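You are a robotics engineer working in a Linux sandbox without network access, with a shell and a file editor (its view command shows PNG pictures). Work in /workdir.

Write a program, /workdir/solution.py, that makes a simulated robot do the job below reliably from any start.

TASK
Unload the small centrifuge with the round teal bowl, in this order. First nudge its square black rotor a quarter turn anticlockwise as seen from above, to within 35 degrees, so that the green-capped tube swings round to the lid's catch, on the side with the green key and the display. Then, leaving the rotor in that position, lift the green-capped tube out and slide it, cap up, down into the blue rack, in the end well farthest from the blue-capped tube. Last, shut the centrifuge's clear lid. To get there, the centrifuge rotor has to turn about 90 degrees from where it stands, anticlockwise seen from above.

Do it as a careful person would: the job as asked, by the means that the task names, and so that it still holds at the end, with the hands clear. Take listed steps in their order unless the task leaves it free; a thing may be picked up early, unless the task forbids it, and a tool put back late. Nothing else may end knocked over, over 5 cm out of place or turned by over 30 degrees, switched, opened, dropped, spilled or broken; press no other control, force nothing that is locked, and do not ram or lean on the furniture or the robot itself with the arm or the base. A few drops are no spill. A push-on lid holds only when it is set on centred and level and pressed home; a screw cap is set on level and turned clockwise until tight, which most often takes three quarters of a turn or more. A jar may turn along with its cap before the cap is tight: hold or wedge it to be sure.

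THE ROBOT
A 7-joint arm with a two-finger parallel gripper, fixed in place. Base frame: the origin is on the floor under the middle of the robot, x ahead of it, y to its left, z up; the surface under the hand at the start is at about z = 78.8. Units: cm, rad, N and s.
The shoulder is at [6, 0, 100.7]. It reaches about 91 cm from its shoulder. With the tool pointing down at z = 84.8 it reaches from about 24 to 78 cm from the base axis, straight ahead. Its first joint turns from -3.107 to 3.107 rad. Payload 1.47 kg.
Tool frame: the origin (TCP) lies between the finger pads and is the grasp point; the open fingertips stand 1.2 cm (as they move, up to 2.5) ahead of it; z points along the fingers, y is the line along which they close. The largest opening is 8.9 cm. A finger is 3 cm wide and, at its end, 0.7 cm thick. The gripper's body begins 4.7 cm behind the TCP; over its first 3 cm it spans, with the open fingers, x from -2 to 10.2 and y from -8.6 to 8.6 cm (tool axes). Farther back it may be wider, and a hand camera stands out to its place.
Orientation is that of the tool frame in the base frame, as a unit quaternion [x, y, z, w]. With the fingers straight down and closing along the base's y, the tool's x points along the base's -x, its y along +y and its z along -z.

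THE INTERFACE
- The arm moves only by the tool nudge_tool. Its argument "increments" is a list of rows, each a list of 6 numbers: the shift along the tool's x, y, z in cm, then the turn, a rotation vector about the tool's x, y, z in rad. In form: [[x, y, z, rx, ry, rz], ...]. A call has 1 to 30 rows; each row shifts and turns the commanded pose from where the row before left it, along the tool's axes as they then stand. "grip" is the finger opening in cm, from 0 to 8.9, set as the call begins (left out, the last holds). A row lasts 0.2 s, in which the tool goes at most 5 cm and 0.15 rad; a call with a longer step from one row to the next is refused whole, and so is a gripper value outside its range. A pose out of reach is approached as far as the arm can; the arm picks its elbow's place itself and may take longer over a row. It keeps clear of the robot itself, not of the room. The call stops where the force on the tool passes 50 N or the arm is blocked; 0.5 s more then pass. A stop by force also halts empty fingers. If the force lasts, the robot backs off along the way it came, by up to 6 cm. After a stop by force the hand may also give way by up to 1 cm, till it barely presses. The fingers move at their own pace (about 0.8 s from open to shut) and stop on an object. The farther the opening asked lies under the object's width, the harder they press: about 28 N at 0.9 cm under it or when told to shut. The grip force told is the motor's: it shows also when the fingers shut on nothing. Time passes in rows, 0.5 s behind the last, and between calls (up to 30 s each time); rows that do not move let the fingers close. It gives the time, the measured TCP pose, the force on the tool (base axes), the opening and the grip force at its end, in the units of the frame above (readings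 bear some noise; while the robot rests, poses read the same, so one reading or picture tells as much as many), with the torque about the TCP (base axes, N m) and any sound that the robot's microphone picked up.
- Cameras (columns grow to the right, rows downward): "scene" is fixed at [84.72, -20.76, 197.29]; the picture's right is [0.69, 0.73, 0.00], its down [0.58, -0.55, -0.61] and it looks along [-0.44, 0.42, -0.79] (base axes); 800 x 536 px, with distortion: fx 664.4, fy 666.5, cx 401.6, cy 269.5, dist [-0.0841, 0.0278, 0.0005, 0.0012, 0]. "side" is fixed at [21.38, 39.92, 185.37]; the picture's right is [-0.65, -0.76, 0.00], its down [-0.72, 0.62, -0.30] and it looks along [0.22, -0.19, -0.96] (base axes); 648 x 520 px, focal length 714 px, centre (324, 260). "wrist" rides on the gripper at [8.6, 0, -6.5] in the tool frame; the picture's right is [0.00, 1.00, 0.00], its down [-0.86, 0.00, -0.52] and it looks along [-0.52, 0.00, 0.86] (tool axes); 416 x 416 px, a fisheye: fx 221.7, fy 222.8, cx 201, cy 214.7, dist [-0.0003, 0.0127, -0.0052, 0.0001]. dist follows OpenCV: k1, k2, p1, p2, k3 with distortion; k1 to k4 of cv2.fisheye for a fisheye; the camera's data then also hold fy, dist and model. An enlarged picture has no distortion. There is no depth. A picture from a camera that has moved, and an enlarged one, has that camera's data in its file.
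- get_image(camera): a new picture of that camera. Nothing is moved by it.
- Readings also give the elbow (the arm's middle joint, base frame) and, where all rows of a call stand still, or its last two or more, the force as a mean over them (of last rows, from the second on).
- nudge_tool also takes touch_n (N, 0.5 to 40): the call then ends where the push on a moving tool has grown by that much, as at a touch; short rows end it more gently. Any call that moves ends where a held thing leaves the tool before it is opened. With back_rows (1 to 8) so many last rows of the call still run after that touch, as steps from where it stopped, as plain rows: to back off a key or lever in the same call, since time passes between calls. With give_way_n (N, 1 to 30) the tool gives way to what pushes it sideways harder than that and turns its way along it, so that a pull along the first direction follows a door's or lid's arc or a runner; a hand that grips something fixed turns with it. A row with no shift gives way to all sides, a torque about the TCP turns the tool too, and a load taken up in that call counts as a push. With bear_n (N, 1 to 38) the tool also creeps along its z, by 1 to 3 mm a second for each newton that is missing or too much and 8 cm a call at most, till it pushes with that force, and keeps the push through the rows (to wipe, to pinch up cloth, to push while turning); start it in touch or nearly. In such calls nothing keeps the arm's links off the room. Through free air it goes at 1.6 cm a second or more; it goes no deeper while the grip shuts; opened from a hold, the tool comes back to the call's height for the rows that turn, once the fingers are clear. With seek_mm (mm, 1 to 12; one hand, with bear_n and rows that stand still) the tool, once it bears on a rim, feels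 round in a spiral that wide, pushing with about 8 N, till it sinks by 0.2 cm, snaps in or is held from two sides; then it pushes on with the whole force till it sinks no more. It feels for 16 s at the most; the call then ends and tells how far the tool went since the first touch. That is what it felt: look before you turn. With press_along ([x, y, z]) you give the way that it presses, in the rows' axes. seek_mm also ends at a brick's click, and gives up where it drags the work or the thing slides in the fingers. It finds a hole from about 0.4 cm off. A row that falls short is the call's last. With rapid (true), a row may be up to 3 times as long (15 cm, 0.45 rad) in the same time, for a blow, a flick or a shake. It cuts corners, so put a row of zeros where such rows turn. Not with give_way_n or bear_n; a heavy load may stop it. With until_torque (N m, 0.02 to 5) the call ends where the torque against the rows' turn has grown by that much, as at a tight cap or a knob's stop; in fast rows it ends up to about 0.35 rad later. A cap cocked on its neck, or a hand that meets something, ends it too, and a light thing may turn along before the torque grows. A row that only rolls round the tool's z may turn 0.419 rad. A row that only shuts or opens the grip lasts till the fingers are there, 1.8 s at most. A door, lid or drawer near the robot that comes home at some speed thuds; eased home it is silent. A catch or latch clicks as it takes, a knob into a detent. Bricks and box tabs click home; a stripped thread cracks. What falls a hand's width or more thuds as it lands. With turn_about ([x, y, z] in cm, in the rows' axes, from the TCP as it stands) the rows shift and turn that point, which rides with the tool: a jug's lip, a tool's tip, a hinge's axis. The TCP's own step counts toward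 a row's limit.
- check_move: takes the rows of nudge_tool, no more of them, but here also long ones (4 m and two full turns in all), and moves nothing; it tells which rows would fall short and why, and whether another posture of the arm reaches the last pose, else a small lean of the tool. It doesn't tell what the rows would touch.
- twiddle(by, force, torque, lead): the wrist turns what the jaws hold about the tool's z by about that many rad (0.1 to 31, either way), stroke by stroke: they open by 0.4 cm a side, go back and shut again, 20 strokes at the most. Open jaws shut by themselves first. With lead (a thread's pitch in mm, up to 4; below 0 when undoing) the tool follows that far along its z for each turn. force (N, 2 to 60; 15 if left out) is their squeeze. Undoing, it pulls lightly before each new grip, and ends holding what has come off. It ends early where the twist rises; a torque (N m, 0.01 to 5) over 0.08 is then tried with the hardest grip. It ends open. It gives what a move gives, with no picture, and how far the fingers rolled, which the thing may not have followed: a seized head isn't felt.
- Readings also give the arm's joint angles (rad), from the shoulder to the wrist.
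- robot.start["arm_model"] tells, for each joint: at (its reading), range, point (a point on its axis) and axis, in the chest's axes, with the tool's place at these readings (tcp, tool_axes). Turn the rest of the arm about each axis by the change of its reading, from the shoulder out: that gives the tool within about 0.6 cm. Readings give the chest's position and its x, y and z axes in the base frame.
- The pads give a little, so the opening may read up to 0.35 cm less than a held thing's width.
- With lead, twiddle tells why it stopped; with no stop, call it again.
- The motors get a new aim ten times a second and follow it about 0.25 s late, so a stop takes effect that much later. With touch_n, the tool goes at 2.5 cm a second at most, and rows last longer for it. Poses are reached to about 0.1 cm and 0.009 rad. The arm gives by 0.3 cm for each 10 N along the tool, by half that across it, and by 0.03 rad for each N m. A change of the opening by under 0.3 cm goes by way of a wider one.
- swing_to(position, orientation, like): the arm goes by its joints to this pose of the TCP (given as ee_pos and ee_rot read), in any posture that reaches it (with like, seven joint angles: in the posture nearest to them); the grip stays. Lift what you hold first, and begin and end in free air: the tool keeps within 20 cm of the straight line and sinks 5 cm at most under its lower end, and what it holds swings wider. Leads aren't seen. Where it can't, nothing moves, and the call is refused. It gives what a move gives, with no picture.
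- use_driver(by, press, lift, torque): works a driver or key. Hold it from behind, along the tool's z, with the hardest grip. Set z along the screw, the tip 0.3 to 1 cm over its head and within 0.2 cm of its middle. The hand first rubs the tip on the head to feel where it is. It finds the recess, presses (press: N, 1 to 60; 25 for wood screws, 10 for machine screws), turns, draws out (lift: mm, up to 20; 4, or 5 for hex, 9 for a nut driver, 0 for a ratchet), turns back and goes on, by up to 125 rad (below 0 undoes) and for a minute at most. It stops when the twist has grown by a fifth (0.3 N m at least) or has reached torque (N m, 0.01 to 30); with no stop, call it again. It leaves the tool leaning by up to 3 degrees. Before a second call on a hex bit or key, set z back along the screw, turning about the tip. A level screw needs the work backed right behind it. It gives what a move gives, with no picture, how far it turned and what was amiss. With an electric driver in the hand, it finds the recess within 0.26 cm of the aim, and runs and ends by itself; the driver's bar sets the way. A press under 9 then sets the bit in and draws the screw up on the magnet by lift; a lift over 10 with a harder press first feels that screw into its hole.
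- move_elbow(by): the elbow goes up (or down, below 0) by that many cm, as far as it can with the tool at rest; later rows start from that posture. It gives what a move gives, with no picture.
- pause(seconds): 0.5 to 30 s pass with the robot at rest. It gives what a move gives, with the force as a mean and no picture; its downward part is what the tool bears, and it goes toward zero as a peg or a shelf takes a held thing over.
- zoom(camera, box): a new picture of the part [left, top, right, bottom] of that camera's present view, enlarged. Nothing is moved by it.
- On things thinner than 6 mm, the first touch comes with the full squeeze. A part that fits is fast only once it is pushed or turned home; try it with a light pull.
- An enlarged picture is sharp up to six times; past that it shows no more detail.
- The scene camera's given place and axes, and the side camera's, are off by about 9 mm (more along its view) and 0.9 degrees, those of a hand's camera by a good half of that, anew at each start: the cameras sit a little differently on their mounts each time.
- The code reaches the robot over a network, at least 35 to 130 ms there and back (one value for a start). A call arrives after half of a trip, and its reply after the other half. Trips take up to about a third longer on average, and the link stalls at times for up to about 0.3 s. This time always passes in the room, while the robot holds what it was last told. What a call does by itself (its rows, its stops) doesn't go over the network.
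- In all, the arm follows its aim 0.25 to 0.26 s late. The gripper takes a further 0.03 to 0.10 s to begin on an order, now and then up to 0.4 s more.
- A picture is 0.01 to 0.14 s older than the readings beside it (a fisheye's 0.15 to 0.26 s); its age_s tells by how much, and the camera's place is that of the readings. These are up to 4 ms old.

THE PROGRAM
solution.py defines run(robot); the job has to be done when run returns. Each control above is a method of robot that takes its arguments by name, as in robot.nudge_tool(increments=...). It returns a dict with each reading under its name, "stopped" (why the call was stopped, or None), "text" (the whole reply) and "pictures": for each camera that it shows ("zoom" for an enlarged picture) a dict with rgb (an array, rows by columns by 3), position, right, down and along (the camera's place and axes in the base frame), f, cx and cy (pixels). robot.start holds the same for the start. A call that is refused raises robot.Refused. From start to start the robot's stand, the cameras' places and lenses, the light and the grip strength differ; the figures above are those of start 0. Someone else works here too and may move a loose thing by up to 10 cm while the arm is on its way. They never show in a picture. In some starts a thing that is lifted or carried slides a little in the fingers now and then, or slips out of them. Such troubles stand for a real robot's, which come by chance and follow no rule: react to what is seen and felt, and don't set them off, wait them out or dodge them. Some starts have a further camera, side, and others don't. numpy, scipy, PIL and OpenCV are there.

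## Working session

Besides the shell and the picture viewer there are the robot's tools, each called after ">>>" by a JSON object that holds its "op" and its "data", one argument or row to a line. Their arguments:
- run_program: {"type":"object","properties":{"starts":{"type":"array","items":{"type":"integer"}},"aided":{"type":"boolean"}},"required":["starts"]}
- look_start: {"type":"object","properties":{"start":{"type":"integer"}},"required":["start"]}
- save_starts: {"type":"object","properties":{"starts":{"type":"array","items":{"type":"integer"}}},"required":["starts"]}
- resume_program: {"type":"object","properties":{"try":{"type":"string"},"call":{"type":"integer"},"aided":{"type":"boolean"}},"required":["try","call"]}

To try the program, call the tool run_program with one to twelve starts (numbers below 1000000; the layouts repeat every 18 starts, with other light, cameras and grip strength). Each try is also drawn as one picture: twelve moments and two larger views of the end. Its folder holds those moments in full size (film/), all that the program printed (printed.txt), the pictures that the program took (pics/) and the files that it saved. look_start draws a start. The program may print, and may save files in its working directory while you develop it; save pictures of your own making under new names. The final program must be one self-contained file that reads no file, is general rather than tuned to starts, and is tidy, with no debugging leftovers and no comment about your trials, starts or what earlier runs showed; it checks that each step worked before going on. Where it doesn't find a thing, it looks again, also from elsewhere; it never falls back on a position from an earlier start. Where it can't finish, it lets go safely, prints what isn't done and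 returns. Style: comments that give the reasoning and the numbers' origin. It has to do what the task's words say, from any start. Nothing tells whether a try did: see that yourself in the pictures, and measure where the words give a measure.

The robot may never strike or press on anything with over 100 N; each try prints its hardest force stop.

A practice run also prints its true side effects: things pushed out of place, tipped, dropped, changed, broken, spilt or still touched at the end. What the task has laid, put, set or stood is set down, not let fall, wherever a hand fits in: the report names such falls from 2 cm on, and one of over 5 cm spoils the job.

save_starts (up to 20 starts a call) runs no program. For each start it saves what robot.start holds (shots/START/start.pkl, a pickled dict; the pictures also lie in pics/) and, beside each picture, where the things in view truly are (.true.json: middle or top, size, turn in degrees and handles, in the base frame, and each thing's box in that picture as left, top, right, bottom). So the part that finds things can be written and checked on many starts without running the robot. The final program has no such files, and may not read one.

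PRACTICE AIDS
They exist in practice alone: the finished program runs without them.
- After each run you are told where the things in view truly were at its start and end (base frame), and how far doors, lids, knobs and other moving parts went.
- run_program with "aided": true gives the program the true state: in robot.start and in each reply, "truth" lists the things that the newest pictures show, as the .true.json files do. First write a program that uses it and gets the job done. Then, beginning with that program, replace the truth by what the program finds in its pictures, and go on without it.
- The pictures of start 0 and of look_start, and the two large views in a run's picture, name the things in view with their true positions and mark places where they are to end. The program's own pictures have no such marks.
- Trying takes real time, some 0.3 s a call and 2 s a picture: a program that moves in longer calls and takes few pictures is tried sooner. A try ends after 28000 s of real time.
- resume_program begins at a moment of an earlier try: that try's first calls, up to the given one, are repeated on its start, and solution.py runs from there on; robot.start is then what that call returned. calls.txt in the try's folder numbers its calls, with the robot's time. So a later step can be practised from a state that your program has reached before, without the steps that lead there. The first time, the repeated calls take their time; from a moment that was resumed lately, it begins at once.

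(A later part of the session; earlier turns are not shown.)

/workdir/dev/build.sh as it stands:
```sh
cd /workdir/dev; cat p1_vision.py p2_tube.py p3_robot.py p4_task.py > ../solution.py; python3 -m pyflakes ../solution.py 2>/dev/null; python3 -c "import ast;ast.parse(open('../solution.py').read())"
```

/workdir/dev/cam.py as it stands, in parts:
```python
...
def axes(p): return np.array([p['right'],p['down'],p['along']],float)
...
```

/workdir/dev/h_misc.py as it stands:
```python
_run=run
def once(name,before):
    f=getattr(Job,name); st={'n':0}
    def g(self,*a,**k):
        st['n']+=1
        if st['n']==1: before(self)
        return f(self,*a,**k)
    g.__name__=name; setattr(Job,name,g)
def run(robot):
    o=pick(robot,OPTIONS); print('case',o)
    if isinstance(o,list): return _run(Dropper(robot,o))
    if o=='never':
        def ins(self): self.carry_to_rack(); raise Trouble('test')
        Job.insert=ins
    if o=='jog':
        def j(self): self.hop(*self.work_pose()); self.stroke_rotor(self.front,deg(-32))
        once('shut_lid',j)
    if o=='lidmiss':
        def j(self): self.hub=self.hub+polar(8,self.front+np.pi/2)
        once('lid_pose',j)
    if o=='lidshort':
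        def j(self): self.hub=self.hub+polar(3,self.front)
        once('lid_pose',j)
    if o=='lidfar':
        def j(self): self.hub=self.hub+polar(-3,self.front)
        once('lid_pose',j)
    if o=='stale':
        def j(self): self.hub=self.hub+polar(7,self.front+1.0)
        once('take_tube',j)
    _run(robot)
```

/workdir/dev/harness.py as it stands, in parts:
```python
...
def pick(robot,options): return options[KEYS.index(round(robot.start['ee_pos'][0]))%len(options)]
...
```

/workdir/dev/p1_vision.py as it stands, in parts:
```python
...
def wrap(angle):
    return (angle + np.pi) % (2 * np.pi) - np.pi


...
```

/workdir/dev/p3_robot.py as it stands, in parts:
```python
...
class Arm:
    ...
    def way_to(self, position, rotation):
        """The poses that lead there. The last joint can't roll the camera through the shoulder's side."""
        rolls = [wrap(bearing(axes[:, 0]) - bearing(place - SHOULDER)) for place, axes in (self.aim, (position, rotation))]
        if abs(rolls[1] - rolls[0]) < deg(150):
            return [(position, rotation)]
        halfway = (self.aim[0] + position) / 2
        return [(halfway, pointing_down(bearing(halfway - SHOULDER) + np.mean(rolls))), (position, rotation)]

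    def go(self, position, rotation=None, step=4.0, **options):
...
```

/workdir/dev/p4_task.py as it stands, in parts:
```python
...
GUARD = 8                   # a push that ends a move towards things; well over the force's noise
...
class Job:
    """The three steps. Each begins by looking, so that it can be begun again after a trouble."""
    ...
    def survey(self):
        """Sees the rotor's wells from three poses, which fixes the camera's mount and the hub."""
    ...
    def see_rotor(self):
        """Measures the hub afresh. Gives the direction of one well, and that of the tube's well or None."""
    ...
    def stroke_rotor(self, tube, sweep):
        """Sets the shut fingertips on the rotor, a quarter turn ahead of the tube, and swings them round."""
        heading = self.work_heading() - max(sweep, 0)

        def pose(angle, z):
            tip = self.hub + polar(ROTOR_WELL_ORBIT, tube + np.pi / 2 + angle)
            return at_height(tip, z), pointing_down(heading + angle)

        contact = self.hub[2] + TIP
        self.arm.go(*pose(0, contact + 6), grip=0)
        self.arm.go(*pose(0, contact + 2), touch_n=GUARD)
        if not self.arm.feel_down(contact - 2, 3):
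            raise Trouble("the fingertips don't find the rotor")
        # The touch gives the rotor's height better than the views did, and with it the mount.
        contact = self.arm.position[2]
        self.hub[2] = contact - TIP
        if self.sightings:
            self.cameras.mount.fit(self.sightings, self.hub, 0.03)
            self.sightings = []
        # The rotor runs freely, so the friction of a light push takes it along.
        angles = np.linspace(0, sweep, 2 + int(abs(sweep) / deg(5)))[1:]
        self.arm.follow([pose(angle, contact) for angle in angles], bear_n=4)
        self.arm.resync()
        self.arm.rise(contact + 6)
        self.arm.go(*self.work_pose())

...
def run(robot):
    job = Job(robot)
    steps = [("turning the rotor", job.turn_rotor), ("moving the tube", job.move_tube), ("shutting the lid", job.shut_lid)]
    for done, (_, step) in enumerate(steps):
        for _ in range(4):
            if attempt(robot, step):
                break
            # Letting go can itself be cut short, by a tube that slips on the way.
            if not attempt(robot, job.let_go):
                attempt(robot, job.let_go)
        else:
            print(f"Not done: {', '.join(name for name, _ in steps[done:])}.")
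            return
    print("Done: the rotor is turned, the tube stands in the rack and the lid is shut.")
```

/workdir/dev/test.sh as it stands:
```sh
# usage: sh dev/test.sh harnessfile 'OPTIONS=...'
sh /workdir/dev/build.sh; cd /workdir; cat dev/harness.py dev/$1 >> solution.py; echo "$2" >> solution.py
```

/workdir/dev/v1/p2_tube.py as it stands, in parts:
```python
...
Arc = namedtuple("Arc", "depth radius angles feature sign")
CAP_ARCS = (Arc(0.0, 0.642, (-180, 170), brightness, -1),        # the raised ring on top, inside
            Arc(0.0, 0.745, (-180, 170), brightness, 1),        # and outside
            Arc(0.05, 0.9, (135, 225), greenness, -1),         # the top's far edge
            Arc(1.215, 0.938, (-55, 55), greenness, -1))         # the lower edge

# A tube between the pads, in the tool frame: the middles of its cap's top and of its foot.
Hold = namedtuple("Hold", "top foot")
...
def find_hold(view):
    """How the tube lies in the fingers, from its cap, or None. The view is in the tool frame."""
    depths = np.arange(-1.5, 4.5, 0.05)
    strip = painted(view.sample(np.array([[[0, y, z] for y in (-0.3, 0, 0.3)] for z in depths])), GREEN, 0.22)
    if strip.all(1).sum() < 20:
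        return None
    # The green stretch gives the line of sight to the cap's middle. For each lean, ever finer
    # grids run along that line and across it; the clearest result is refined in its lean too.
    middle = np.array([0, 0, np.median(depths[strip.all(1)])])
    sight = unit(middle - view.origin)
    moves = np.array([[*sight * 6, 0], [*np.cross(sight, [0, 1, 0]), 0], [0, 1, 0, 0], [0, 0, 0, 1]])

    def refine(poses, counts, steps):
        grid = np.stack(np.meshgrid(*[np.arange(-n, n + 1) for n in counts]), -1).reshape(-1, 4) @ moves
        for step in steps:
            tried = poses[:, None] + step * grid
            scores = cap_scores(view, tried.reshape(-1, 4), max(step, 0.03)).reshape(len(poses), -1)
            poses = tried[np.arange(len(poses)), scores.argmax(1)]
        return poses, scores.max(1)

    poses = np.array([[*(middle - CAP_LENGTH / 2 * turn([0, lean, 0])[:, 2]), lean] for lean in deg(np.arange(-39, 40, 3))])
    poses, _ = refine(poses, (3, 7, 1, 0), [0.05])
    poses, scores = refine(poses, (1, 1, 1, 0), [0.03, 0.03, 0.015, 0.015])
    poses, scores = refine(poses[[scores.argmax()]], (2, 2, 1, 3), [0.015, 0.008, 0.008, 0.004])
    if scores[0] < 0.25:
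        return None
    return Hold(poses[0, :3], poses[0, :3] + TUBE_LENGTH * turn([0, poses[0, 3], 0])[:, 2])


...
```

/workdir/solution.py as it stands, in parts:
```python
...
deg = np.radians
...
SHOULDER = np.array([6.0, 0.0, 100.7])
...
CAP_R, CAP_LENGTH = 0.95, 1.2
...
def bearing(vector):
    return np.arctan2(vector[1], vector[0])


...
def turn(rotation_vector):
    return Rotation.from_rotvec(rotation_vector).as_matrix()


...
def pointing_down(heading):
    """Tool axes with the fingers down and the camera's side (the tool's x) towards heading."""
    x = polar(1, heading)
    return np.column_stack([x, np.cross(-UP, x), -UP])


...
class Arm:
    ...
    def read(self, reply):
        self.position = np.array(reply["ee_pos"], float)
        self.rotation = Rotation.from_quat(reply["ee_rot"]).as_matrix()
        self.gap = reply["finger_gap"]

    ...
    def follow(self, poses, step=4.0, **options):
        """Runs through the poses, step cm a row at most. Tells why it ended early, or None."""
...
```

>>> {"op": "run_program", "data": {
  "starts": [4,1],
  "aided": true
}}

```text
start 4: the program ran to its end; ended at 326 s after 158 calls; force stops 0; side effects: none; picture: runs/029_start4/film.png
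truly, at the start (base frame, cm): centrifuge rotor middle [37.5, 44.6, 85.8], turned to 45.0 degrees (shut 0.0, open 360.0); sample tube middle [35.4, 46.7, 86.9], turned -45.0 degrees; blue rack fourth well top [55.8, 26.2, 79.2], turned -45.0 degrees; centrifuge lid middle [43.2, 50.3, 99.6], turned to 98.8 degrees (shut 0.0, open 100.0); tube cap middle [35.4, 46.7, 89.3], turned -45.0 degrees; centrifuge start key middle [33.7, 35.7, 83.5], slid to -0.0 (shut 0.0, open 0.2)
truly, at the end (base frame, cm): centrifuge rotor middle [37.5, 44.6, 85.8], turned to 42.0 degrees (shut 0.0, open 360.0); sample tube middle [35.5, 46.8, 86.9], turned -48.0 degrees; blue rack fourth well top [55.8, 26.2, 79.2], turned -45.0 degrees; centrifuge lid middle [43.3, 50.4, 99.5], turned to 99.9 degrees (shut 0.0, open 100.0); tube cap middle [35.5, 46.8, 89.3], turned -48.0 degrees; mini centrifuge middle [36.3, 43.4, 85.2], turned -45.0 degrees; centrifuge start key middle [33.7, 35.7, 83.5], slid to -0.0 (shut 0.0, open 0.2); mini centrifuge cord middle [36.2, 55.0, 80.2]; tube cap middle [50.3, 31.7, 84.4], turned -45.0 degrees; sample tube middle [50.3, 31.7, 82.0], turned -45.0 degrees; mini centrifuge plug middle [38.1, 60.8, 80.9], turned -46.0 degrees; blue tube rack middle [53.0, 29.0, 80.4], turned -45.0 degrees; side clamp switch middle [27.6, 65.6, 82.4], turned to -0.0 degrees (shut 0.0, open 24.0); narrow tube rack middle [51.7, 61.4, 82.0], turned -45.0 degrees; tube clamp switch middle [24.6, 68.6, 82.4], turned to -0.0 degrees (shut 0.0, open 24.0); tube cap middle [68.3, 49.5, 85.7], turned -75.0 degrees
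truly, parts that move: centrifuge rotor turns from 0 (shut) to 360 (open) degrees: 45 at the start, 38.4 to 135.9 on the way, 42 at the end; centrifuge lid turns from 0 (shut) to 100 (open) degrees: 98.8 at the start, 98.8 to 99.9 on the way, 99.9 at the end; centrifuge start key slides from 0 (shut) to 2 (open) mm: -0 at the start, -0 to -0 on the way, -0 at the end; side clamp switch turns from 0 (shut) to 24 (open) degrees: -0 at the start, -0 to -0 on the way, -0 at the end; tube clamp switch turns from 0 (shut) to 24 (open) degrees: -0 at the start, -0 to -0 on the way, -0 at the end
 -> 135
  touch z 90.15 f [0.9, -0.1, 1.3] | 4.9s z 90.14 f [-0.7, 0.6, 4.3]  -> 224
  touch z 90.15 f [-0.4, -0.1, 1.2] | 4.7s z 90.11 f [-0.4, -0.5, 3.6]  -> 136
  touch z 90.16 f [-0.1, 0.0, 1.1] | 4.6s z 90.14 f [-0.8, 0.8, 3.4]  -> 222
  touch z 90.14 f [0.1, -0.4, -0.1] | 4.7s z 90.13 f [1.1, 0.5, 3.1]  -> 136
  touch z 90.14 f [-0.7, -1.1, 1.2] | 4.7s z 90.13 f [0.0, -0.1, 4.0]  -> 225
  touch z 90.14 f [-0.2, -0.1, 0.4] | 4.9s z 90.12 f [-0.7, -1.9, 4.9]  -> 135
  touch z 90.12 f [-1.3, -0.7, 0.7] | 4.7s z 90.15 f [-0.1, 0.7, 3.0]  -> 222
  touch z 90.15 f [-0.1, -1.0, -0.3] | 4.6s z 90.16 f [-0.7, 0.0, 4.2]  -> 134
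  touch z 90.15 f [-1.0, -0.5, 1.6] | 4.8s z 90.12 f [-0.2, -1.3, 4.5]  -> 220
  touch z 90.15 f [0.7, 0.3, 0.7] | 4.4s z 90.14 f [0.2, 0.4, 3.0]  -> 138
  touch z 90.15 f [-0.7, -0.2, 0.3] | 4.6s z 90.15 f [-0.4, 0.4, 5.3]  -> 223
  touch z 90.16 f [0.0, 1.0, 0.6] | 4.6s z 90.15 f [1.3, 1.2, 3.7]  -> 130
  touch z 90.15 f [-0.2, 1.0, 1.2] | 5.0s z 90.16 f [-1.2, -0.1, 4.5]  -> 223
  touch z 90.14 f [0.8, 0.0, 0.4] | 4.6s z 90.13 f [0.1, -0.3, 4.4]

start 1: the program ran to its end; ended at 308 s after 155 calls; force stops 0; side effects: none; picture: runs/029_start1/film.png
truly, at the start (base frame, cm): centrifuge rotor middle [37.5, 44.6, 85.8], turned to 45.0 degrees (shut 0.0, open 360.0); sample tube middle [35.4, 46.7, 86.9], turned -45.0 degrees; blue rack fourth well top [55.8, 26.2, 79.2], turned -45.0 degrees; centrifuge lid middle [43.2, 50.3, 99.6], turned to 98.8 degrees (shut 0.0, open 100.0); tube cap middle [35.4, 46.7, 89.3], turned -45.0 degrees
truly, at the end (base frame, cm): centrifuge rotor middle [37.4, 44.6, 85.8], turned to 38.1 degrees (shut 0.0, open 360.0); sample tube middle [35.6, 47.0, 86.9], turned -54.0 degrees; blue rack fourth well top [55.8, 26.2, 79.2], turned -45.0 degrees; centrifuge lid middle [43.3, 50.5, 99.5], turned to 99.9 degrees (shut 0.0, open 100.0); tube cap middle [35.6, 47.0, 89.3], turned -54.0 degrees; mini centrifuge middle [36.3, 43.5, 85.2], turned -45.0 degrees; centrifuge start key middle [33.7, 35.7, 83.5], slid to -0.0 (shut 0.0, open 0.2); mini centrifuge cord middle [36.1, 55.0, 80.2]; tube cap middle [50.3, 31.7, 84.4], turned -45.0 degrees; sample tube middle [50.3, 31.7, 82.0], turned -45.0 degrees; mini centrifuge plug middle [38.1, 60.8, 80.9], turned -46.0 degrees; blue tube rack middle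 [53.0, 29.0, 80.4], turned -45.0 degrees; side clamp switch middle [27.6, 65.6, 82.4], turned to -0.0 degrees (shut 0.0, open 24.0); narrow tube rack middle [51.7, 61.4, 82.0], turned -45.0 degrees; tube clamp switch middle [24.6, 68.6, 82.4], turned to -0.0 degrees (shut 0.0, open 24.0); tube cap middle [68.3, 49.5, 85.7], turned -75.0 degrees
truly, parts that move: centrifuge rotor turns from 0 (shut) to 360 (open) degrees: 45 at the start, 38.1 to 143.9 on the way, 38.1 at the end; centrifuge lid turns from 0 (shut) to 100 (open) degrees: 98.8 at the start, 98.8 to 99.9 on the way, 99.9 at the end; centrifuge start key slides from 0 (shut) to 2 (open) mm: -0 at the start, -0 to -0 on the way, -0 at the end; side clamp switch turns from 0 (shut) to 24 (open) degrees: -0 at the start, -0 to -0 on the way, -0 at the end; tube clamp switch turns from 0 (shut) to 24 (open) degrees: -0 at the start, -0 to -0 on the way, -0 at the end
 -> 135
  touch z 90.16 f [0.4, 0.1, 1.0] | 4.8s z 90.13 f [-1.3, 1.7, 2.7]  -> 226
  touch z 90.14 f [-0.9, 0.8, 0.7] | 4.5s z 90.16 f [0.9, -0.4, 5.1]  -> 134
  touch z 90.15 f [0.2, 0.1, 0.1] | 4.7s z 90.13 f [-0.4, 1.1, 4.0]  -> 223
  touch z 90.15 f [0.8, -0.4, 1.1] | 2.7s z 90.16 f [0.1, -0.9, 1.5] stopped in row 11: the force on the tool changed by as much  -> 182
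  touch z 90.13 f [0.7, 0.0, 0.6] | 2.8s z 90.14 f [-1.0, 0.8, 4.2]  -> 233
  touch z 90.15 f [-0.3, -1.1, 0.3] | 5.0s z 90.14 f [0.8, 0.4, 3.0]  -> 132
  touch z 90.16 f [0.0, 0.4, 1.0] | 4.8s z 90.15 f [-0.3, -0.8, 4.1]  -> 228
  touch z 90.16 f [0.2, -0.9, 0.3] | 4.8s z 90.14 f [-0.7, -0.1, 3.6]  -> 136
  touch z 90.16 f [-0.1, -0.2, 0.3] | 4.7s z 90.15 f [-0.3, 1.6, 2.3]  -> 230
  touch z 90.15 f [-0.8, 0.5, 0.6] | 4.8s z 90.12 f [-0.3, -1.3, 5.1]  -> 135
  touch z 90.14 f [-0.2, -0.2, 0.3] | 4.8s z 90.14 f [0.1, -1.7, 5.2]  -> 226
  touch z 90.15 f [0.4, -0.1, 0.3] | 4.7s z 90.14 f [0.7, 0.6, 3.5]  -> 135
  touch z 90.14 f [0.0, 0.7, 0.4] | 4.7s z 90.14 f [0.2, -0.8, 3.9]  -> 226
  touch z 90.16 f [-0.3, -0.4, 0.1] | 4.6s z 90.14 f [-0.7, -0.3, 3.8]
```

```bash
cd /workdir && cat > dev/h_rot2.py <<'EOF'
class Tr:
    def __init__(s,robot): s.r=robot; s.start=robot.start; s.Refused=robot.Refused; s.last=None; s.ev=[]
    def __getattr__(s,n): return getattr(s.r,n)
    def nudge_tool(s,increments,**kw):
        stroke=kw.get('bear_n')
        if stroke:
            kw['touch_n']=TOUCH
            if s.mode=='fixed':
                del kw['bear_n']; increments=[list(r) for r in increments]; increments[0][2]+=0.12
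            if s.mode=='light': kw['bear_n']=2
        rep=s.r.nudge_tool(increments=increments,**kw)
        if rep['stopped'] and (stroke or not kw.get('touch_n')): print(f"   {rep['clock']} z {rep['ee_pos'][2]} f {rep['ft_force']} {rep['stopped'][:40]}")
        s.last=rep
        return rep
def run(robot):
    t=Tr(robot); t.mode=pick(robot,OPTIONS); job=Job(t)
    job.survey(); out=[]; goal=None
    for i in range(N):
        _,tube=job.see_rotor()
        if goal is not None: out.append(round(np.degrees(wrap(tube-goal))))
        goal=job.front-(np.pi/2 if i%2 else 0)
        job.stroke_rotor(tube,wrap(goal-tube))
    print(t.mode,out)
EOF
sh dev/test.sh h_rot2.py "N=40;TOUCH=7;OPTIONS=['bear','fixed','light']"
```

```text
(no output)
```

>>> {"op": "run_program", "data": {
  "starts": [0,1,2],
  "aided": true
}}

```text
start 0: the program ran to its end; ended at 788 s after 341 calls; force stops 0; side effects: none; picture: runs/030_start0/film.png
truly, at the start (base frame, cm): centrifuge rotor middle [37.5, 37.5, 85.8], turned to 45.0 degrees (shut 0.0, open 360.0); blue rack fourth well top [55.8, 19.2, 79.2], turned -45.0 degrees; centrifuge lid middle [43.2, 43.3, 99.6], turned to 98.8 degrees (shut 0.0, open 100.0)
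truly, at the end (base frame, cm): centrifuge rotor middle [37.5, 37.5, 85.8], turned to 44.8 degrees (shut 0.0, open 360.0); sample tube middle [35.4, 39.6, 86.9], turned -45.0 degrees; blue rack fourth well top [55.8, 19.2, 79.2], turned -45.0 degrees; centrifuge lid middle [43.3, 43.4, 99.5], turned to 100.0 degrees (shut 0.0, open 100.0); tube cap middle [35.4, 39.6, 89.3], turned -45.0 degrees; mini centrifuge middle [36.3, 36.4, 85.2], turned -45.0 degrees; centrifuge start key middle [33.7, 28.6, 83.5], slid to -0.0 (shut 0.0, open 0.2); mini centrifuge cord middle [36.2, 47.9, 80.2]; tube cap middle [50.3, 24.7, 84.4], turned -45.0 degrees; sample tube middle [50.3, 24.7, 82.0], turned -45.0 degrees; mini centrifuge plug middle [38.1, 53.7, 80.9], turned -46.0 degrees; blue tube rack middle [53.0, 21.9, 80.4], turned -45.0 degrees; side clamp switch middle [27.6, 58.6, 82.4], turned to -0.0 degrees (shut 0.0, open 24.0); narrow tube rack middle [51.7, 54.4, 82.0], turned -45.0 degrees; tube clamp switch middle [24.6, 61.5, 82.4], turned to -0.0 degrees (shut 0.0, open 24.0); tube cap middle [68.3, 42.4, 85.7], turned -75.0 degrees
truly, parts that move: centrifuge rotor turns from 0 (shut) to 360 (open) degrees: 45 at the start, 43 to 138.6 on the way, 44.8 at the end; centrifuge lid turns from 0 (shut) to 100 (open) degrees: 98.8 at the start, 98.8 to 100 on the way, 100 at the end; centrifuge start key slides from 0 (shut) to 2 (open) mm: -0 at the start, -0 to -0 on the way, -0 at the end; side clamp switch turns from 0 (shut) to 24 (open) degrees: -0 at the start, -0 to -0 on the way, -0 at the end; tube clamp switch turns from 0 (shut) to 24 (open) degrees: -0 at the start, -0 to -0 on the way, -0 at the end
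   496.7 z 90.14 f [0.7, -0.2, 0.6] stopped in row 7: the force on the tool 
bear [0, -1, -1, 0, -2, 1, 0, 0, 0, -1, -2, 0, 0, 2, -1, 1, -2, -1, -1, 2, 0, 1, 0, 0, -65, 0, 0, -1, 1, 2, -1, 0, -1, 2, 1, -3, 0, 1, 2]

start 1: the program ran to its end; ended at 813 s after 405 calls; force stops 0; side effects: none; picture: runs/030_start1/film.png
truly, at the start (base frame, cm): centrifuge rotor middle [37.5, 44.6, 85.8], turned to 45.0 degrees (shut 0.0, open 360.0); sample tube middle [35.4, 46.7, 86.9], turned -45.0 degrees; blue rack fourth well top [55.8, 26.2, 79.2], turned -45.0 degrees; centrifuge lid middle [43.2, 50.3, 99.6], turned to 98.8 degrees (shut 0.0, open 100.0); tube cap middle [35.4, 46.7, 89.3], turned -45.0 degrees
truly, at the end (base frame, cm): centrifuge rotor middle [37.5, 44.6, 85.8], turned to 45.4 degrees (shut 0.0, open 360.0); sample tube middle [35.3, 46.6, 86.9], turned -45.0 degrees; blue rack fourth well top [55.8, 26.2, 79.2], turned -45.0 degrees; centrifuge lid middle [43.3, 50.4, 99.5], turned to 100.0 degrees (shut 0.0, open 100.0); tube cap middle [35.3, 46.6, 89.3], turned -45.0 degrees; mini centrifuge middle [36.3, 43.4, 85.2], turned -45.0 degrees; centrifuge start key middle [33.7, 35.7, 83.5], slid to -0.0 (shut 0.0, open 0.2); mini centrifuge cord middle [36.2, 55.0, 80.2]; tube cap middle [50.3, 31.7, 84.4], turned -45.0 degrees; sample tube middle [50.3, 31.7, 82.0], turned -45.0 degrees; mini centrifuge plug middle [38.1, 60.8, 80.9], turned -46.0 degrees; blue tube rack middle [53.0, 29.0, 80.4], turned -45.0 degrees; side clamp switch middle [27.6, 65.6, 82.4], turned to -0.0 degrees (shut 0.0, open 24.0); narrow tube rack middle [51.7, 61.4, 82.0], turned -45.0 degrees; tube clamp switch middle [24.6, 68.6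, 82.4], turned to -0.0 degrees (shut 0.0, open 24.0); tube cap middle [68.3, 49.5, 85.7], turned -75.0 degrees
truly, parts that move: centrifuge rotor turns from 0 (shut) to 360 (open) degrees: 45 at the start, 41.9 to 139.7 on the way, 45.4 at the end; centrifuge lid turns from 0 (shut) to 100 (open) degrees: 98.8 at the start, 98.8 to 100 on the way, 100 at the end; centrifuge start key slides from 0 (shut) to 2 (open) mm: -0 at the start, -0 to -0 on the way, -0 at the end; side clamp switch turns from 0 (shut) to 24 (open) degrees: -0 at the start, -0 to -0 on the way, -0 at the end; tube clamp switch turns from 0 (shut) to 24 (open) degrees: -0 at the start, -0 to -0 on the way, -0 at the end
   464.8 z 90.12 f [-0.5, -0.2, 0.2] stopped in row 10: the force on the tool
   671.0 z 90.14 f [-0.6, -0.5, 2.9] stopped in row 6: the force on the tool 
   744.8 z 90.14 f [-0.8, -0.2, 0.9] stopped in row 19: the force on the tool
fixed [0, 0, -1, 1, -2, 0, -1, -1, -5, 1, 3, -2, -3, 12, 3, -4, 0, -1, -2, -4, -4, 46, -3, 26, -2, -2, -62, 3, -36, 2, -2, 5, -65, 3, 0, 5, -3, -3, 1]

start 2: the program ran to its end; ended at 736 s after 308 calls; force stops 0; side effects: none; picture: runs/030_start2/film.png
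truly, at the start (base frame, cm): centrifuge rotor middle [33.9, 41.1, 85.8], turned to 45.0 degrees (shut 0.0, open 360.0); sample tube middle [31.8, 43.1, 86.9], turned -45.0 degrees; blue rack fourth well top [52.2, 22.7, 79.2], turned -45.0 degrees; centrifuge lid middle [39.7, 46.8, 99.6], turned to 98.8 degrees (shut 0.0, open 100.0); tube cap middle [31.8, 43.1, 89.3], turned -45.0 degrees; centrifuge start key middle [30.1, 32.1, 83.5], slid to -0.0 (shut 0.0, open 0.2); tube cap middle [46.7, 28.2, 84.4], turned -45.0 degrees; mini centrifuge middle [32.8, 39.9, 85.2], turned -45.0 degrees; sample tube middle [46.7, 28.2, 82.0], turned -45.0 degrees
truly, at the end (base frame, cm): centrifuge rotor middle [33.9, 41.0, 85.8], turned to 47.0 degrees (shut 0.0, open 360.0); sample tube middle [31.7, 43.1, 86.9], turned -43.0 degrees; blue rack fourth well top [52.2, 22.7, 79.2], turned -45.0 degrees; centrifuge lid middle [39.8, 46.9, 99.5], turned to 100.0 degrees (shut 0.0, open 100.0); tube cap middle [31.7, 43.1, 89.3], turned -43.0 degrees; mini centrifuge middle [32.8, 39.9, 85.2], turned -45.0 degrees; centrifuge start key middle [30.1, 32.1, 83.5], slid to -0.0 (shut 0.0, open 0.2); mini centrifuge cord middle [32.6, 51.5, 80.2]; tube cap middle [46.7, 28.2, 84.4], turned -45.0 degrees; sample tube middle [46.7, 28.2, 82.0], turned -45.0 degrees; mini centrifuge plug middle [34.6, 57.3, 80.9], turned -46.0 degrees; blue tube rack middle [49.5, 25.5, 80.4], turned -45.0 degrees; side clamp switch middle [24.0, 62.1, 82.4], turned to -0.0 degrees (shut 0.0, open 24.0); narrow tube rack middle [48.1, 57.9, 82.0], turned -45.0 degrees; tube clamp switch middle [21.1, 65.1, 82.4], turned to -0.0 degrees (shut 0.0, open 24.0); tube cap middle [64.7, 46.0,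 85.7], turned -75.0 degrees
truly, parts that move: centrifuge rotor turns from 0 (shut) to 360 (open) degrees: 45 at the start, 44.6 to 134.8 on the way, 47 at the end; centrifuge lid turns from 0 (shut) to 100 (open) degrees: 98.8 at the start, 98.8 to 100 on the way, 100 at the end; centrifuge start key slides from 0 (shut) to 2 (open) mm: -0 at the start, -0 to -0 on the way, -0 at the end; side clamp switch turns from 0 (shut) to 24 (open) degrees: -0 at the start, -0 to -0 on the way, -0 at the end; tube clamp switch turns from 0 (shut) to 24 (open) degrees: -0 at the start, -0 to -0 on the way, -0 at the end
light [-3, 2, -2, 1, -2, 2, -2, 1, -1, 3, -2, 4, -5, 1, -3, 2, -3, 0, -3, 2, -2, 3, -3, 3, -4, 4, -2, 2, -4, 4, -2, 0, -4, 4, -5, 0, -2, 3, -5]
```

```bash
cd /workdir && python3 - <<'EOF'
p='dev/p4_task.py'; s=open(p).read()
old="""        # The rotor runs freely, so the friction of a light push takes it along.
        angles = np.linspace(0, sweep, 2 + int(abs(sweep) / deg(5)))[1:]
        self.arm.follow([pose(angle, contact) for angle in angles], bear_n=4)
"""
new="""        # The rotor runs freely, so the friction of a light push takes it along. A stroke that meets
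        # more than that ends early, and the next look tells how much is left to turn.
        angles = np.linspace(0, sweep, 2 + int(abs(sweep) / deg(5)))[1:]
        self.arm.follow([pose(angle, contact) for angle in angles], bear_n=2, touch_n=GUARD)
"""
assert old in s
open(p,'w').write(s.replace(old,new))
p='dev/p2_tube.py'; s=open(p).read()
old=s[s.index("CAP_ARCS = ("):s.index("# A tube between the pads")]
new='''CAP_ARCS = (Arc(0.0, 0.642, (-180, 170), brightness, -1),   # the raised ring on top, inside
            Arc(0.0, 0.745, (-180, 170), brightness, 1),    # and outside
            Arc(0.05, 0.9, (135, 225), greenness, -1),      # the top's far edge
            Arc(1.215, 0.938, (-55, 55), greenness, -1))    # the lower edge

'''
open(p,'w').write(s.replace(old,new))
EOF
sh dev/build.sh; awk 'length>120{print FILENAME": "FNR": "length}' solution.py; python3 - <<'EOF'
import ast,re
src=open('/workdir/solution.py').read(); t=ast.parse(src)
names=set()
for n in ast.walk(t):
    if isinstance(n,(ast.FunctionDef,ast.ClassDef)): names.add(n.name)
for n in t.body:
    if isinstance(n,ast.Assign):
        for x in ast.walk(n.targets[0]):
            if isinstance(x,ast.Name): names.add(x.id)
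print([n for n in names if len(re.findall(r'\b'+n+r'\b',src))<2])
EOF
python3 -m pyflakes solution.py; wc solution.py
```

```text
solution.py: 474: 124
solution.py: 543: 123
solution.py: 1112: 123
[]
 1123  6797 54154 solution.py
python3.13: No module named pyflakes
```

```bash
cd /workdir && python3 - <<'EOF'
def rep(p,old,new):
    s=open(p).read(); assert s.count(old)==1,(p,old); open(p,'w').write(s.replace(old,new))
rep('dev/p2_tube.py',"""    poses = np.array([[*(middle - CAP_LENGTH / 2 * turn([0, lean, 0])[:, 2]), lean] for lean in deg(np.arange(-39, 40, 3))])
""","""    leans = deg(np.arange(-39, 40, 3))
    poses = np.array([[*(middle - CAP_LENGTH / 2 * turn([0, lean, 0])[:, 2]), lean] for lean in leans])
""")
rep('dev/p3_robot.py',"""        rolls = [wrap(bearing(axes[:, 0]) - bearing(place - SHOULDER)) for place, axes in (self.aim, (position, rotation))]
        if abs(rolls[1] - rolls[0]) < deg(150):
            return [(position, rotation)]
        halfway = (self.aim[0] + position) / 2
        return [(halfway, pointing_down(bearing(halfway - SHOULDER) + np.mean(rolls))), (position, rotation)]
""","""        goal = position, rotation
        rolls = [wrap(bearing(axes[:, 0]) - bearing(place - SHOULDER)) for place, axes in (self.aim, goal)]
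        if abs(rolls[1] - rolls[0]) < deg(150):
            return [goal]
        halfway = (self.aim[0] + position) / 2
        return [(halfway, pointing_down(bearing(halfway - SHOULDER) + np.mean(rolls))), goal]
""")
rep('dev/p4_task.py',"""    steps = [("turning the rotor", job.turn_rotor), ("moving the tube", job.move_tube), ("shutting the lid", job.shut_lid)]
""","""    steps = [("turning the rotor", job.turn_rotor),
             ("moving the tube", job.move_tube),
             ("shutting the lid", job.shut_lid)]
""")
EOF
sh dev/build.sh; awk 'length>120{print FILENAME": "FNR": "length}' solution.py; grep -n -i -E "trial|start|earlier|test|debug" solution.py
```

```text
503:        self.read(robot.start)
582:        for trial in range(8):
589:            if distance > 0.09 or trial % 3 == 2:
594:        self.follow([min(tried, key=lambda trial: trial[0])[1]])
602:        self.names = sorted(robot.start["pictures"])
603:        self.lens = robot.start["pictures"]["wrist"]
```

```bash
cd /workdir && sh dev/test.sh h_misc.py "OPTIONS=[[19],[22],[25],[27],[30],[33]]"
```

```text
(no output)
```

>>> {"op": "run_program", "data": {
  "starts": [0,1,2,3,4,5],
  "aided": true
}}

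```text
start 0: the program ran to its end; ended at 296 s after 134 calls; force stops 0; side effects: none; picture: runs/031_start0/film.png
truly, at the start (base frame, cm): centrifuge rotor middle [37.5, 37.5, 85.8], turned to 45.0 degrees (shut 0.0, open 360.0); blue rack fourth well top [55.8, 19.2, 79.2], turned -45.0 degrees; centrifuge lid middle [43.2, 43.3, 99.6], turned to 98.8 degrees (shut 0.0, open 100.0)
truly, at the end (base frame, cm): centrifuge rotor middle [37.5, 37.5, 85.8], turned to 134.1 degrees (shut 0.0, open 360.0); sample tube middle [55.9, 19.1, 82.0], turned 71.0 degrees; blue rack fourth well top [55.8, 19.2, 79.2], turned -45.0 degrees; centrifuge lid middle [37.1, 37.2, 91.5], turned to -0.0 degrees (shut 0.0, open 100.0); centrifuge start key middle [33.7, 28.6, 83.5], slid to -0.0 (shut 0.0, open 0.2); tube cap middle [50.3, 24.7, 84.4], turned -45.0 degrees; mini centrifuge middle [36.3, 36.4, 85.2], turned -45.0 degrees; sample tube middle [50.3, 24.7, 82.0], turned -45.0 degrees; tube cap middle [55.9, 19.1, 84.4], turned 71.0 degrees; blue tube rack middle [53.1, 21.9, 80.4], turned -45.0 degrees; mini centrifuge cord middle [36.2, 47.9, 80.2]; mini centrifuge plug middle [38.1, 53.7, 80.9], turned -46.0 degrees; narrow tube rack middle [51.7, 54.4, 82.0], turned -45.0 degrees; tube cap middle [68.3, 42.4, 85.7], turned -75.0 degrees
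truly, parts that move: centrifuge rotor turns from 0 (shut) to 360 (open) degrees: 45 at the start, 45 to 134.9 on the way, 134.1 at the end; centrifuge lid turns from 0 (shut) to 100 (open) degrees: 98.8 at the start, -0 to 98.9 on the way, -0 at the end; centrifuge start key slides from 0 (shut) to 2 (open) mm: -0 at the start, -0 to -0 on the way, -0 at the end; side clamp switch turns from 0 (shut) to 24 (open) degrees: -0 at the start, -0 to -0 on the way, -0 at the end; tube clamp switch turns from 0 (shut) to 24 (open) degrees: -0 at the start, -0 to -0 on the way, -0 at the end; clamp jaw slides from 0 (shut) to 7 (open) mm: -0 at the start, -0 to -0 on the way, -0 at the end
case [19]
DROP at [42.49, 28.45, 100.62]
Trouble in move_tube: the arm didn't get to [ 46.1  25.  100.6]: the held thing left the tool.
  find_stray [45.9  25.24 79.7 ] 135
  pinch [0.89 0.   1.63]
  pinch [-0.73 -0.    1.91]
  feel_down depth 2.82
Done: the rotor is turned, the tube stands in the rack and the lid is shut.

start 1: the program ran to its end; ended at 333 s after 185 calls; force stops 0; side effects: none; picture: runs/031_start1/film.png
truly, at the start (base frame, cm): centrifuge rotor middle [37.5, 44.6, 85.8], turned to 45.0 degrees (shut 0.0, open 360.0); sample tube middle [35.4, 46.7, 86.9], turned -45.0 degrees; blue rack fourth well top [55.8, 26.2, 79.2], turned -45.0 degrees; centrifuge lid middle [43.2, 50.3, 99.6], turned to 98.8 degrees (shut 0.0, open 100.0); tube cap middle [35.4, 46.7, 89.3], turned -45.0 degrees
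truly, at the end (base frame, cm): centrifuge rotor middle [37.5, 44.6, 85.8], turned to 134.9 degrees (shut 0.0, open 360.0); sample tube middle [55.7, 26.3, 82.0], turned 142.0 degrees; blue rack fourth well top [55.7, 26.3, 79.2], turned -45.0 degrees; centrifuge lid middle [37.1, 44.2, 91.5], turned to -0.0 degrees (shut 0.0, open 100.0); centrifuge start key middle [33.7, 35.7, 83.5], slid to -0.0 (shut 0.0, open 0.2); tube cap middle [50.2, 31.8, 84.4], turned -45.0 degrees; mini centrifuge middle [36.3, 43.4, 85.2], turned -45.0 degrees; sample tube middle [50.2, 31.8, 82.0], turned -45.0 degrees; tube cap middle [55.7, 26.3, 84.4], turned 142.0 degrees; blue tube rack middle [53.0, 29.0, 80.4], turned -45.0 degrees; mini centrifuge cord middle [36.2, 55.0, 80.2]; mini centrifuge plug middle [38.1, 60.8, 80.9], turned -46.0 degrees; tube cap middle [68.3, 49.5, 85.7], turned -75.0 degrees; narrow tube rack middle [51.7, 61.4, 82.0], turned -45.0 degrees
truly, parts that move: centrifuge rotor turns from 0 (shut) to 360 (open) degrees: 45 at the start, 44.5 to 135 on the way, 134.9 at the end; centrifuge lid turns from 0 (shut) to 100 (open) degrees: 98.8 at the start, -0 to 98.9 on the way, -0 at the end; centrifuge start key slides from 0 (shut) to 2 (open) mm: -0 at the start, -0 to -0 on the way, -0 at the end; side clamp switch turns from 0 (shut) to 24 (open) degrees: -0 at the start, -0 to -0 on the way, -0 at the end; tube clamp switch turns from 0 (shut) to 24 (open) degrees: -0 at the start, -0 to -0 on the way, -0 at the end; clamp jaw slides from 0 (shut) to 7 (open) mm: -0 at the start, -0 to -0 on the way, -0 at the end
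case [22]
DROP at [44.82, 33.63, 100.42]
Trouble in move_tube: the arm didn't get to [ 46.2  32.1 100.5]: the held thing left the tool.
  find_stray [47.45 38.7  80.11] 276
  pinch [-0.77 -0.    1.21]
  pinch [-0.75 -0.    1.95]
  feel_down depth 2.82
Done: the rotor is turned, the tube stands in the rack and the lid is shut.

start 2: the program ran to its end; ended at 211 s after 109 calls; force stops 0; side effects: none; picture: runs/031_start2/film.png
truly, at the start (base frame, cm): centrifuge rotor middle [33.9, 41.1, 85.8], turned to 45.0 degrees (shut 0.0, open 360.0); sample tube middle [31.8, 43.1, 86.9], turned -45.0 degrees; blue rack fourth well top [52.2, 22.7, 79.2], turned -45.0 degrees; centrifuge lid middle [39.7, 46.8, 99.6], turned to 98.8 degrees (shut 0.0, open 100.0); tube cap middle [31.8, 43.1, 89.3], turned -45.0 degrees; centrifuge start key middle [30.1, 32.1, 83.5], slid to -0.0 (shut 0.0, open 0.2); tube cap middle [46.7, 28.2, 84.4], turned -45.0 degrees; mini centrifuge middle [32.8, 39.9, 85.2], turned -45.0 degrees; sample tube middle [46.7, 28.2, 82.0], turned -45.0 degrees
truly, at the end (base frame, cm): centrifuge rotor middle [33.9, 41.0, 85.8], turned to 133.0 degrees (shut 0.0, open 360.0); sample tube middle [52.3, 22.7, 82.0], turned -103.0 degrees; blue rack fourth well top [52.2, 22.7, 79.2], turned -45.0 degrees; centrifuge lid middle [33.6, 40.7, 91.5], turned to -0.0 degrees (shut 0.0, open 100.0); centrifuge start key middle [30.1, 32.1, 83.5], slid to -0.0 (shut 0.0, open 0.2); tube cap middle [46.7, 28.2, 84.4], turned -45.0 degrees; mini centrifuge middle [32.8, 39.9, 85.2], turned -45.0 degrees; sample tube middle [46.7, 28.2, 82.0], turned -45.0 degrees; tube cap middle [52.3, 22.7, 84.4], turned -103.0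 degrees; blue tube rack middle [49.5, 25.5, 80.4], turned -45.0 degrees; mini centrifuge cord middle [32.6, 51.5, 80.2]; mini centrifuge plug middle [34.6, 57.3, 80.9], turned -46.0 degrees; tube cap middle [64.7, 46.0, 85.7], turned -75.0 degrees; narrow tube rack middle [48.1, 57.9, 82.0], turned -45.0 degrees; tube cap middle [66.4, 47.6, 85.7], turned -50.0 degrees
truly, parts that move: centrifuge rotor turns from 0 (shut) to 360 (open) degrees: 45 at the start, 45 to 133.6 on the way, 133 at the end; centrifuge lid turns from 0 (shut) to 100 (open) degrees: 98.8 at the start, -0 to 98.9 on the way, -0 at the end; centrifuge start key slides from 0 (shut) to 2 (open) mm: -0 at the start, -0 to -0 on the way, -0 at the end; side clamp switch turns from 0 (shut) to 24 (open) degrees: -0 at the start, -0 to -0 on the way, -0 at the end; tube clamp switch turns from 0 (shut) to 24 (open) degrees: -0 at the start, -0 to -0 on the way, -0 at the end; clamp jaw slides from 0 (shut) to 7 (open) mm: -0 at the start, -0 to -0 on the way, -0 at the end
case [25]
DROP at [42.36, 28.32, 100.5]
Trouble in move_tube: the arm didn't get to [ 42.3  28.4 100.6]: the held thing left the tool.
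  find_stray [42.44 28.35 84.11] None
  feel_down depth 2.84
Done: the rotor is turned, the tube stands in the rack and the lid is shut.

start 3: the program ran to its end; ended at 334 s after 184 calls; force stops 0; side effects: none; picture: runs/031_start3/film.png
truly, at the start (base frame, cm): centrifuge rotor middle [37.5, 37.5, 85.8], turned to 45.0 degrees (shut 0.0, open 360.0); sample tube middle [35.4, 39.6, 86.9], turned -45.0 degrees; blue rack fourth well top [55.8, 19.2, 79.2], turned -45.0 degrees; centrifuge lid middle [43.2, 43.3, 99.6], turned to 98.8 degrees (shut 0.0, open 100.0)
truly, at the end (base frame, cm): centrifuge rotor middle [37.5, 37.5, 85.8], turned to 133.0 degrees (shut 0.0, open 360.0); sample tube middle [55.9, 19.1, 82.0], turned 70.0 degrees; blue rack fourth well top [55.8, 19.2, 79.2], turned -45.0 degrees; centrifuge lid middle [37.1, 37.2, 91.5], turned to -0.0 degrees (shut 0.0, open 100.0); centrifuge start key middle [33.6, 28.6, 83.5], slid to -0.0 (shut 0.0, open 0.2); tube cap middle [50.3, 24.7, 84.4], turned -45.0 degrees; mini centrifuge middle [36.3, 36.4, 85.2], turned -45.0 degrees; sample tube middle [50.3, 24.7, 82.0], turned -45.0 degrees; tube cap middle [55.9, 19.1, 84.4], turned 70.0 degrees; blue tube rack middle [53.1, 21.9, 80.4], turned -45.0 degrees; mini centrifuge cord middle [36.2, 47.9, 80.2]; mini centrifuge plug middle [38.1, 53.7, 80.9], turned -46.0 degrees; narrow tube rack middle [51.7, 54.4, 82.0], turned -45.0 degrees; tube cap middle [68.2, 42.4, 85.7], turned -75.0 degrees
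truly, parts that move: centrifuge rotor turns from 0 (shut) to 360 (open) degrees: 45 at the start, 45 to 133 on the way, 133 at the end; centrifuge lid turns from 0 (shut) to 100 (open) degrees: 98.8 at the start, -0 to 98.9 on the way, -0 at the end; centrifuge start key slides from 0 (shut) to 2 (open) mm: -0 at the start, -0 to -0 on the way, -0 at the end; side clamp switch turns from 0 (shut) to 24 (open) degrees: -0 at the start, -0 to -0 on the way, -0 at the end; tube clamp switch turns from 0 (shut) to 24 (open) degrees: -0 at the start, -0 to -0 on the way, -0 at the end; clamp jaw slides from 0 (shut) to 7 (open) mm: -0 at the start, -0 to -0 on the way, -0 at the end
case [27]
DROP at [47.61, 23.98, 100.58]
Trouble in move_tube: the arm didn't get to [ 55.8  19.2 100.6]: the held thing left the tool.
  find_stray [46.38 18.14 80.21] 73
  pinch [ 0.74 -0.    1.34]
  pinch [-0.79 -0.    1.9 ]
  feel_down depth 2.91
Done: the rotor is turned, the tube stands in the rack and the lid is shut.

start 4: the program ran to its end; ended at 268 s after 159 calls; force stops 0; side effects: none; picture: runs/031_start4/film.png
truly, at the start (base frame, cm): centrifuge rotor middle [37.5, 44.6, 85.8], turned to 45.0 degrees (shut 0.0, open 360.0); sample tube middle [35.4, 46.7, 86.9], turned -45.0 degrees; blue rack fourth well top [55.8, 26.2, 79.2], turned -45.0 degrees; centrifuge lid middle [43.2, 50.3, 99.6], turned to 98.8 degrees (shut 0.0, open 100.0); tube cap middle [35.4, 46.7, 89.3], turned -45.0 degrees; centrifuge start key middle [33.7, 35.7, 83.5], slid to -0.0 (shut 0.0, open 0.2)
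truly, at the end (base frame, cm): centrifuge rotor middle [37.5, 44.6, 85.8], turned to 131.6 degrees (shut 0.0, open 360.0); sample tube middle [55.8, 26.2, 82.0], turned -137.0 degrees; blue rack fourth well top [55.8, 26.2, 79.2], turned -45.0 degrees; centrifuge lid middle [37.1, 44.2, 91.5], turned to -0.0 degrees (shut 0.0, open 100.0); centrifuge start key middle [33.7, 35.7, 83.5], slid to -0.0 (shut 0.0, open 0.2); tube cap middle [50.3, 31.8, 84.4], turned -45.0 degrees; mini centrifuge middle [36.3, 43.4, 85.2], turned -45.0 degrees; sample tube middle [50.3, 31.8, 82.0], turned -45.0 degrees; tube cap middle [55.8, 26.2, 84.4], turned -137.0 degrees; blue tube rack middle [53.0, 29.0, 80.4], turned -45.0 degrees; mini centrifuge cord middle [36.2, 55.0, 80.2]; mini centrifuge plug middle [38.1, 60.8, 80.9], turned -46.0 degrees; tube cap middle [68.3, 49.5, 85.7], turned -75.0 degrees; narrow tube rack middle [51.7, 61.4, 82.0], turned -45.0 degrees; tube cap middle [69.9, 51.1, 85.7], turned -50.0 degrees
truly, parts that move: centrifuge rotor turns from 0 (shut) to 360 (open) degrees: 45 at the start, 44.9 to 131.6 on the way, 131.6 at the end; centrifuge lid turns from 0 (shut) to 100 (open) degrees: 98.8 at the start, -0 to 98.9 on the way, -0 at the end; centrifuge start key slides from 0 (shut) to 2 (open) mm: -0 at the start, -0 to -0 on the way, -0 at the end; side clamp switch turns from 0 (shut) to 24 (open) degrees: -0 at the start, -0 to -0 on the way, -0 at the end; tube clamp switch turns from 0 (shut) to 24 (open) degrees: -0 at the start, -0 to -0 on the way, -0 at the end; clamp jaw slides from 0 (shut) to 7 (open) mm: -0 at the start, -0 to -0 on the way, -0 at the end
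case [30]
DROP at [50.96, 29.23, 100.7]
Trouble in move_tube: the arm didn't get to [ 56.1  26.1 100.6]: the held thing left the tool.
  find_stray [50.69 29.13 87.25] None
  pinch [-0.22  0.    1.24]
  feel_down caught 0.09
  feel_down depth 2.85
Done: the rotor is turned, the tube stands in the rack and the lid is shut.

start 5: the program ran to its end; ended at 242 s after 137 calls; force stops 0; side effects: blank was dropped, not set down; picture: runs/031_start5/film.png
truly, at the start (base frame, cm): centrifuge rotor middle [33.9, 41.0, 85.8], turned to 45.0 degrees (shut 0.0, open 360.0); sample tube middle [31.8, 43.1, 86.9], turned -45.0 degrees; blue rack fourth well top [52.3, 22.7, 79.2], turned -45.0 degrees; centrifuge lid middle [39.7, 46.8, 99.6], turned to 98.8 degrees (shut 0.0, open 100.0); tube cap middle [31.8, 43.1, 89.3], turned -45.0 degrees; centrifuge start key middle [30.1, 32.1, 83.5], slid to -0.0 (shut 0.0, open 0.2); mini centrifuge middle [32.8, 39.9, 85.2], turned -45.0 degrees
truly, at the end (base frame, cm): centrifuge rotor middle [33.9, 41.0, 85.8], turned to 135.2 degrees (shut 0.0, open 360.0); sample tube middle [52.3, 22.8, 82.0], turned -152.0 degrees; blue rack fourth well top [52.2, 22.7, 79.2], turned -45.0 degrees; centrifuge lid middle [33.6, 40.7, 91.5], turned to -0.0 degrees (shut 0.0, open 100.0); centrifuge start key middle [30.1, 32.1, 83.5], slid to -0.0 (shut 0.0, open 0.2); tube cap middle [46.7, 28.2, 84.4], turned -45.0 degrees; mini centrifuge middle [32.8, 39.9, 85.2], turned -45.0 degrees; sample tube middle [46.7, 28.2, 82.0], turned -45.0 degrees; tube cap middle [52.3, 22.8, 84.4], turned -152.0 degrees; blue tube rack middle [49.5, 25.5, 80.4], turned -45.0 degrees; mini centrifuge cord middle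 [32.6, 51.4, 80.2]; mini centrifuge plug middle [34.6, 57.3, 80.9], turned -46.0 degrees; tube cap middle [64.7, 45.9, 85.7], turned -75.0 degrees; narrow tube rack middle [48.1, 57.9, 82.0], turned -45.0 degrees; tube cap middle [66.4, 47.6, 85.7], turned -50.0 degrees
truly, parts that move: centrifuge rotor turns from 0 (shut) to 360 (open) degrees: 45 at the start, 45 to 135.4 on the way, 135.2 at the end; centrifuge lid turns from 0 (shut) to 100 (open) degrees: 98.8 at the start, -0 to 98.9 on the way, -0 at the end; centrifuge start key slides from 0 (shut) to 2 (open) mm: -0 at the start, -0 to -0 on the way, -0 at the end; side clamp switch turns from 0 (shut) to 24 (open) degrees: -0 at the start, -0 to -0 on the way, -0 at the end; tube clamp switch turns from 0 (shut) to 24 (open) degrees: -0 at the start, -0 to -0 on the way, -0 at the end; clamp jaw slides from 0 (shut) to 7 (open) mm: -0 at the start, -0 to -0 on the way, -0 at the end
case [33]
DROP at [50.91, 23.65, 100.39]
Trouble in move_tube: the arm didn't get to [ 52.3  22.6 100.6]: the held thing left the tool.
  find_stray [50.61 23.63 87.39] None
  feel_down caught 0.04
  feel_down depth 2.86
Done: the rotor is turned, the tube stands in the rack and the lid is shut.
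```

```bash
cd /workdir && sh dev/build.sh; tail -22 solution.py; grep -c HARNESS solution.py; md5sum solution.py; cp solution.py dev/good_v2.py
```

```text
        return True
    except (Trouble, robot.Refused) as why:
        print(f"Trouble in {action.__name__}: {why}.")
        return False


def run(robot):
    job = Job(robot)
    steps = [("turning the rotor", job.turn_rotor),
             ("moving the tube", job.move_tube),
             ("shutting the lid", job.shut_lid)]
    for done, (_, step) in enumerate(steps):
        for _ in range(4):
            if attempt(robot, step):
                break
            # Letting go can itself be cut short, by a tube that slips on the way.
            if not attempt(robot, job.let_go):
                attempt(robot, job.let_go)
        else:
            print(f"Not done: {', '.join(name for name, _ in steps[done:])}.")
            return
    print("Done: the rotor is turned, the tube stands in the rack and the lid is shut.")
0
89c31266b8db70dd484dea4b235a5367  solution.py
```

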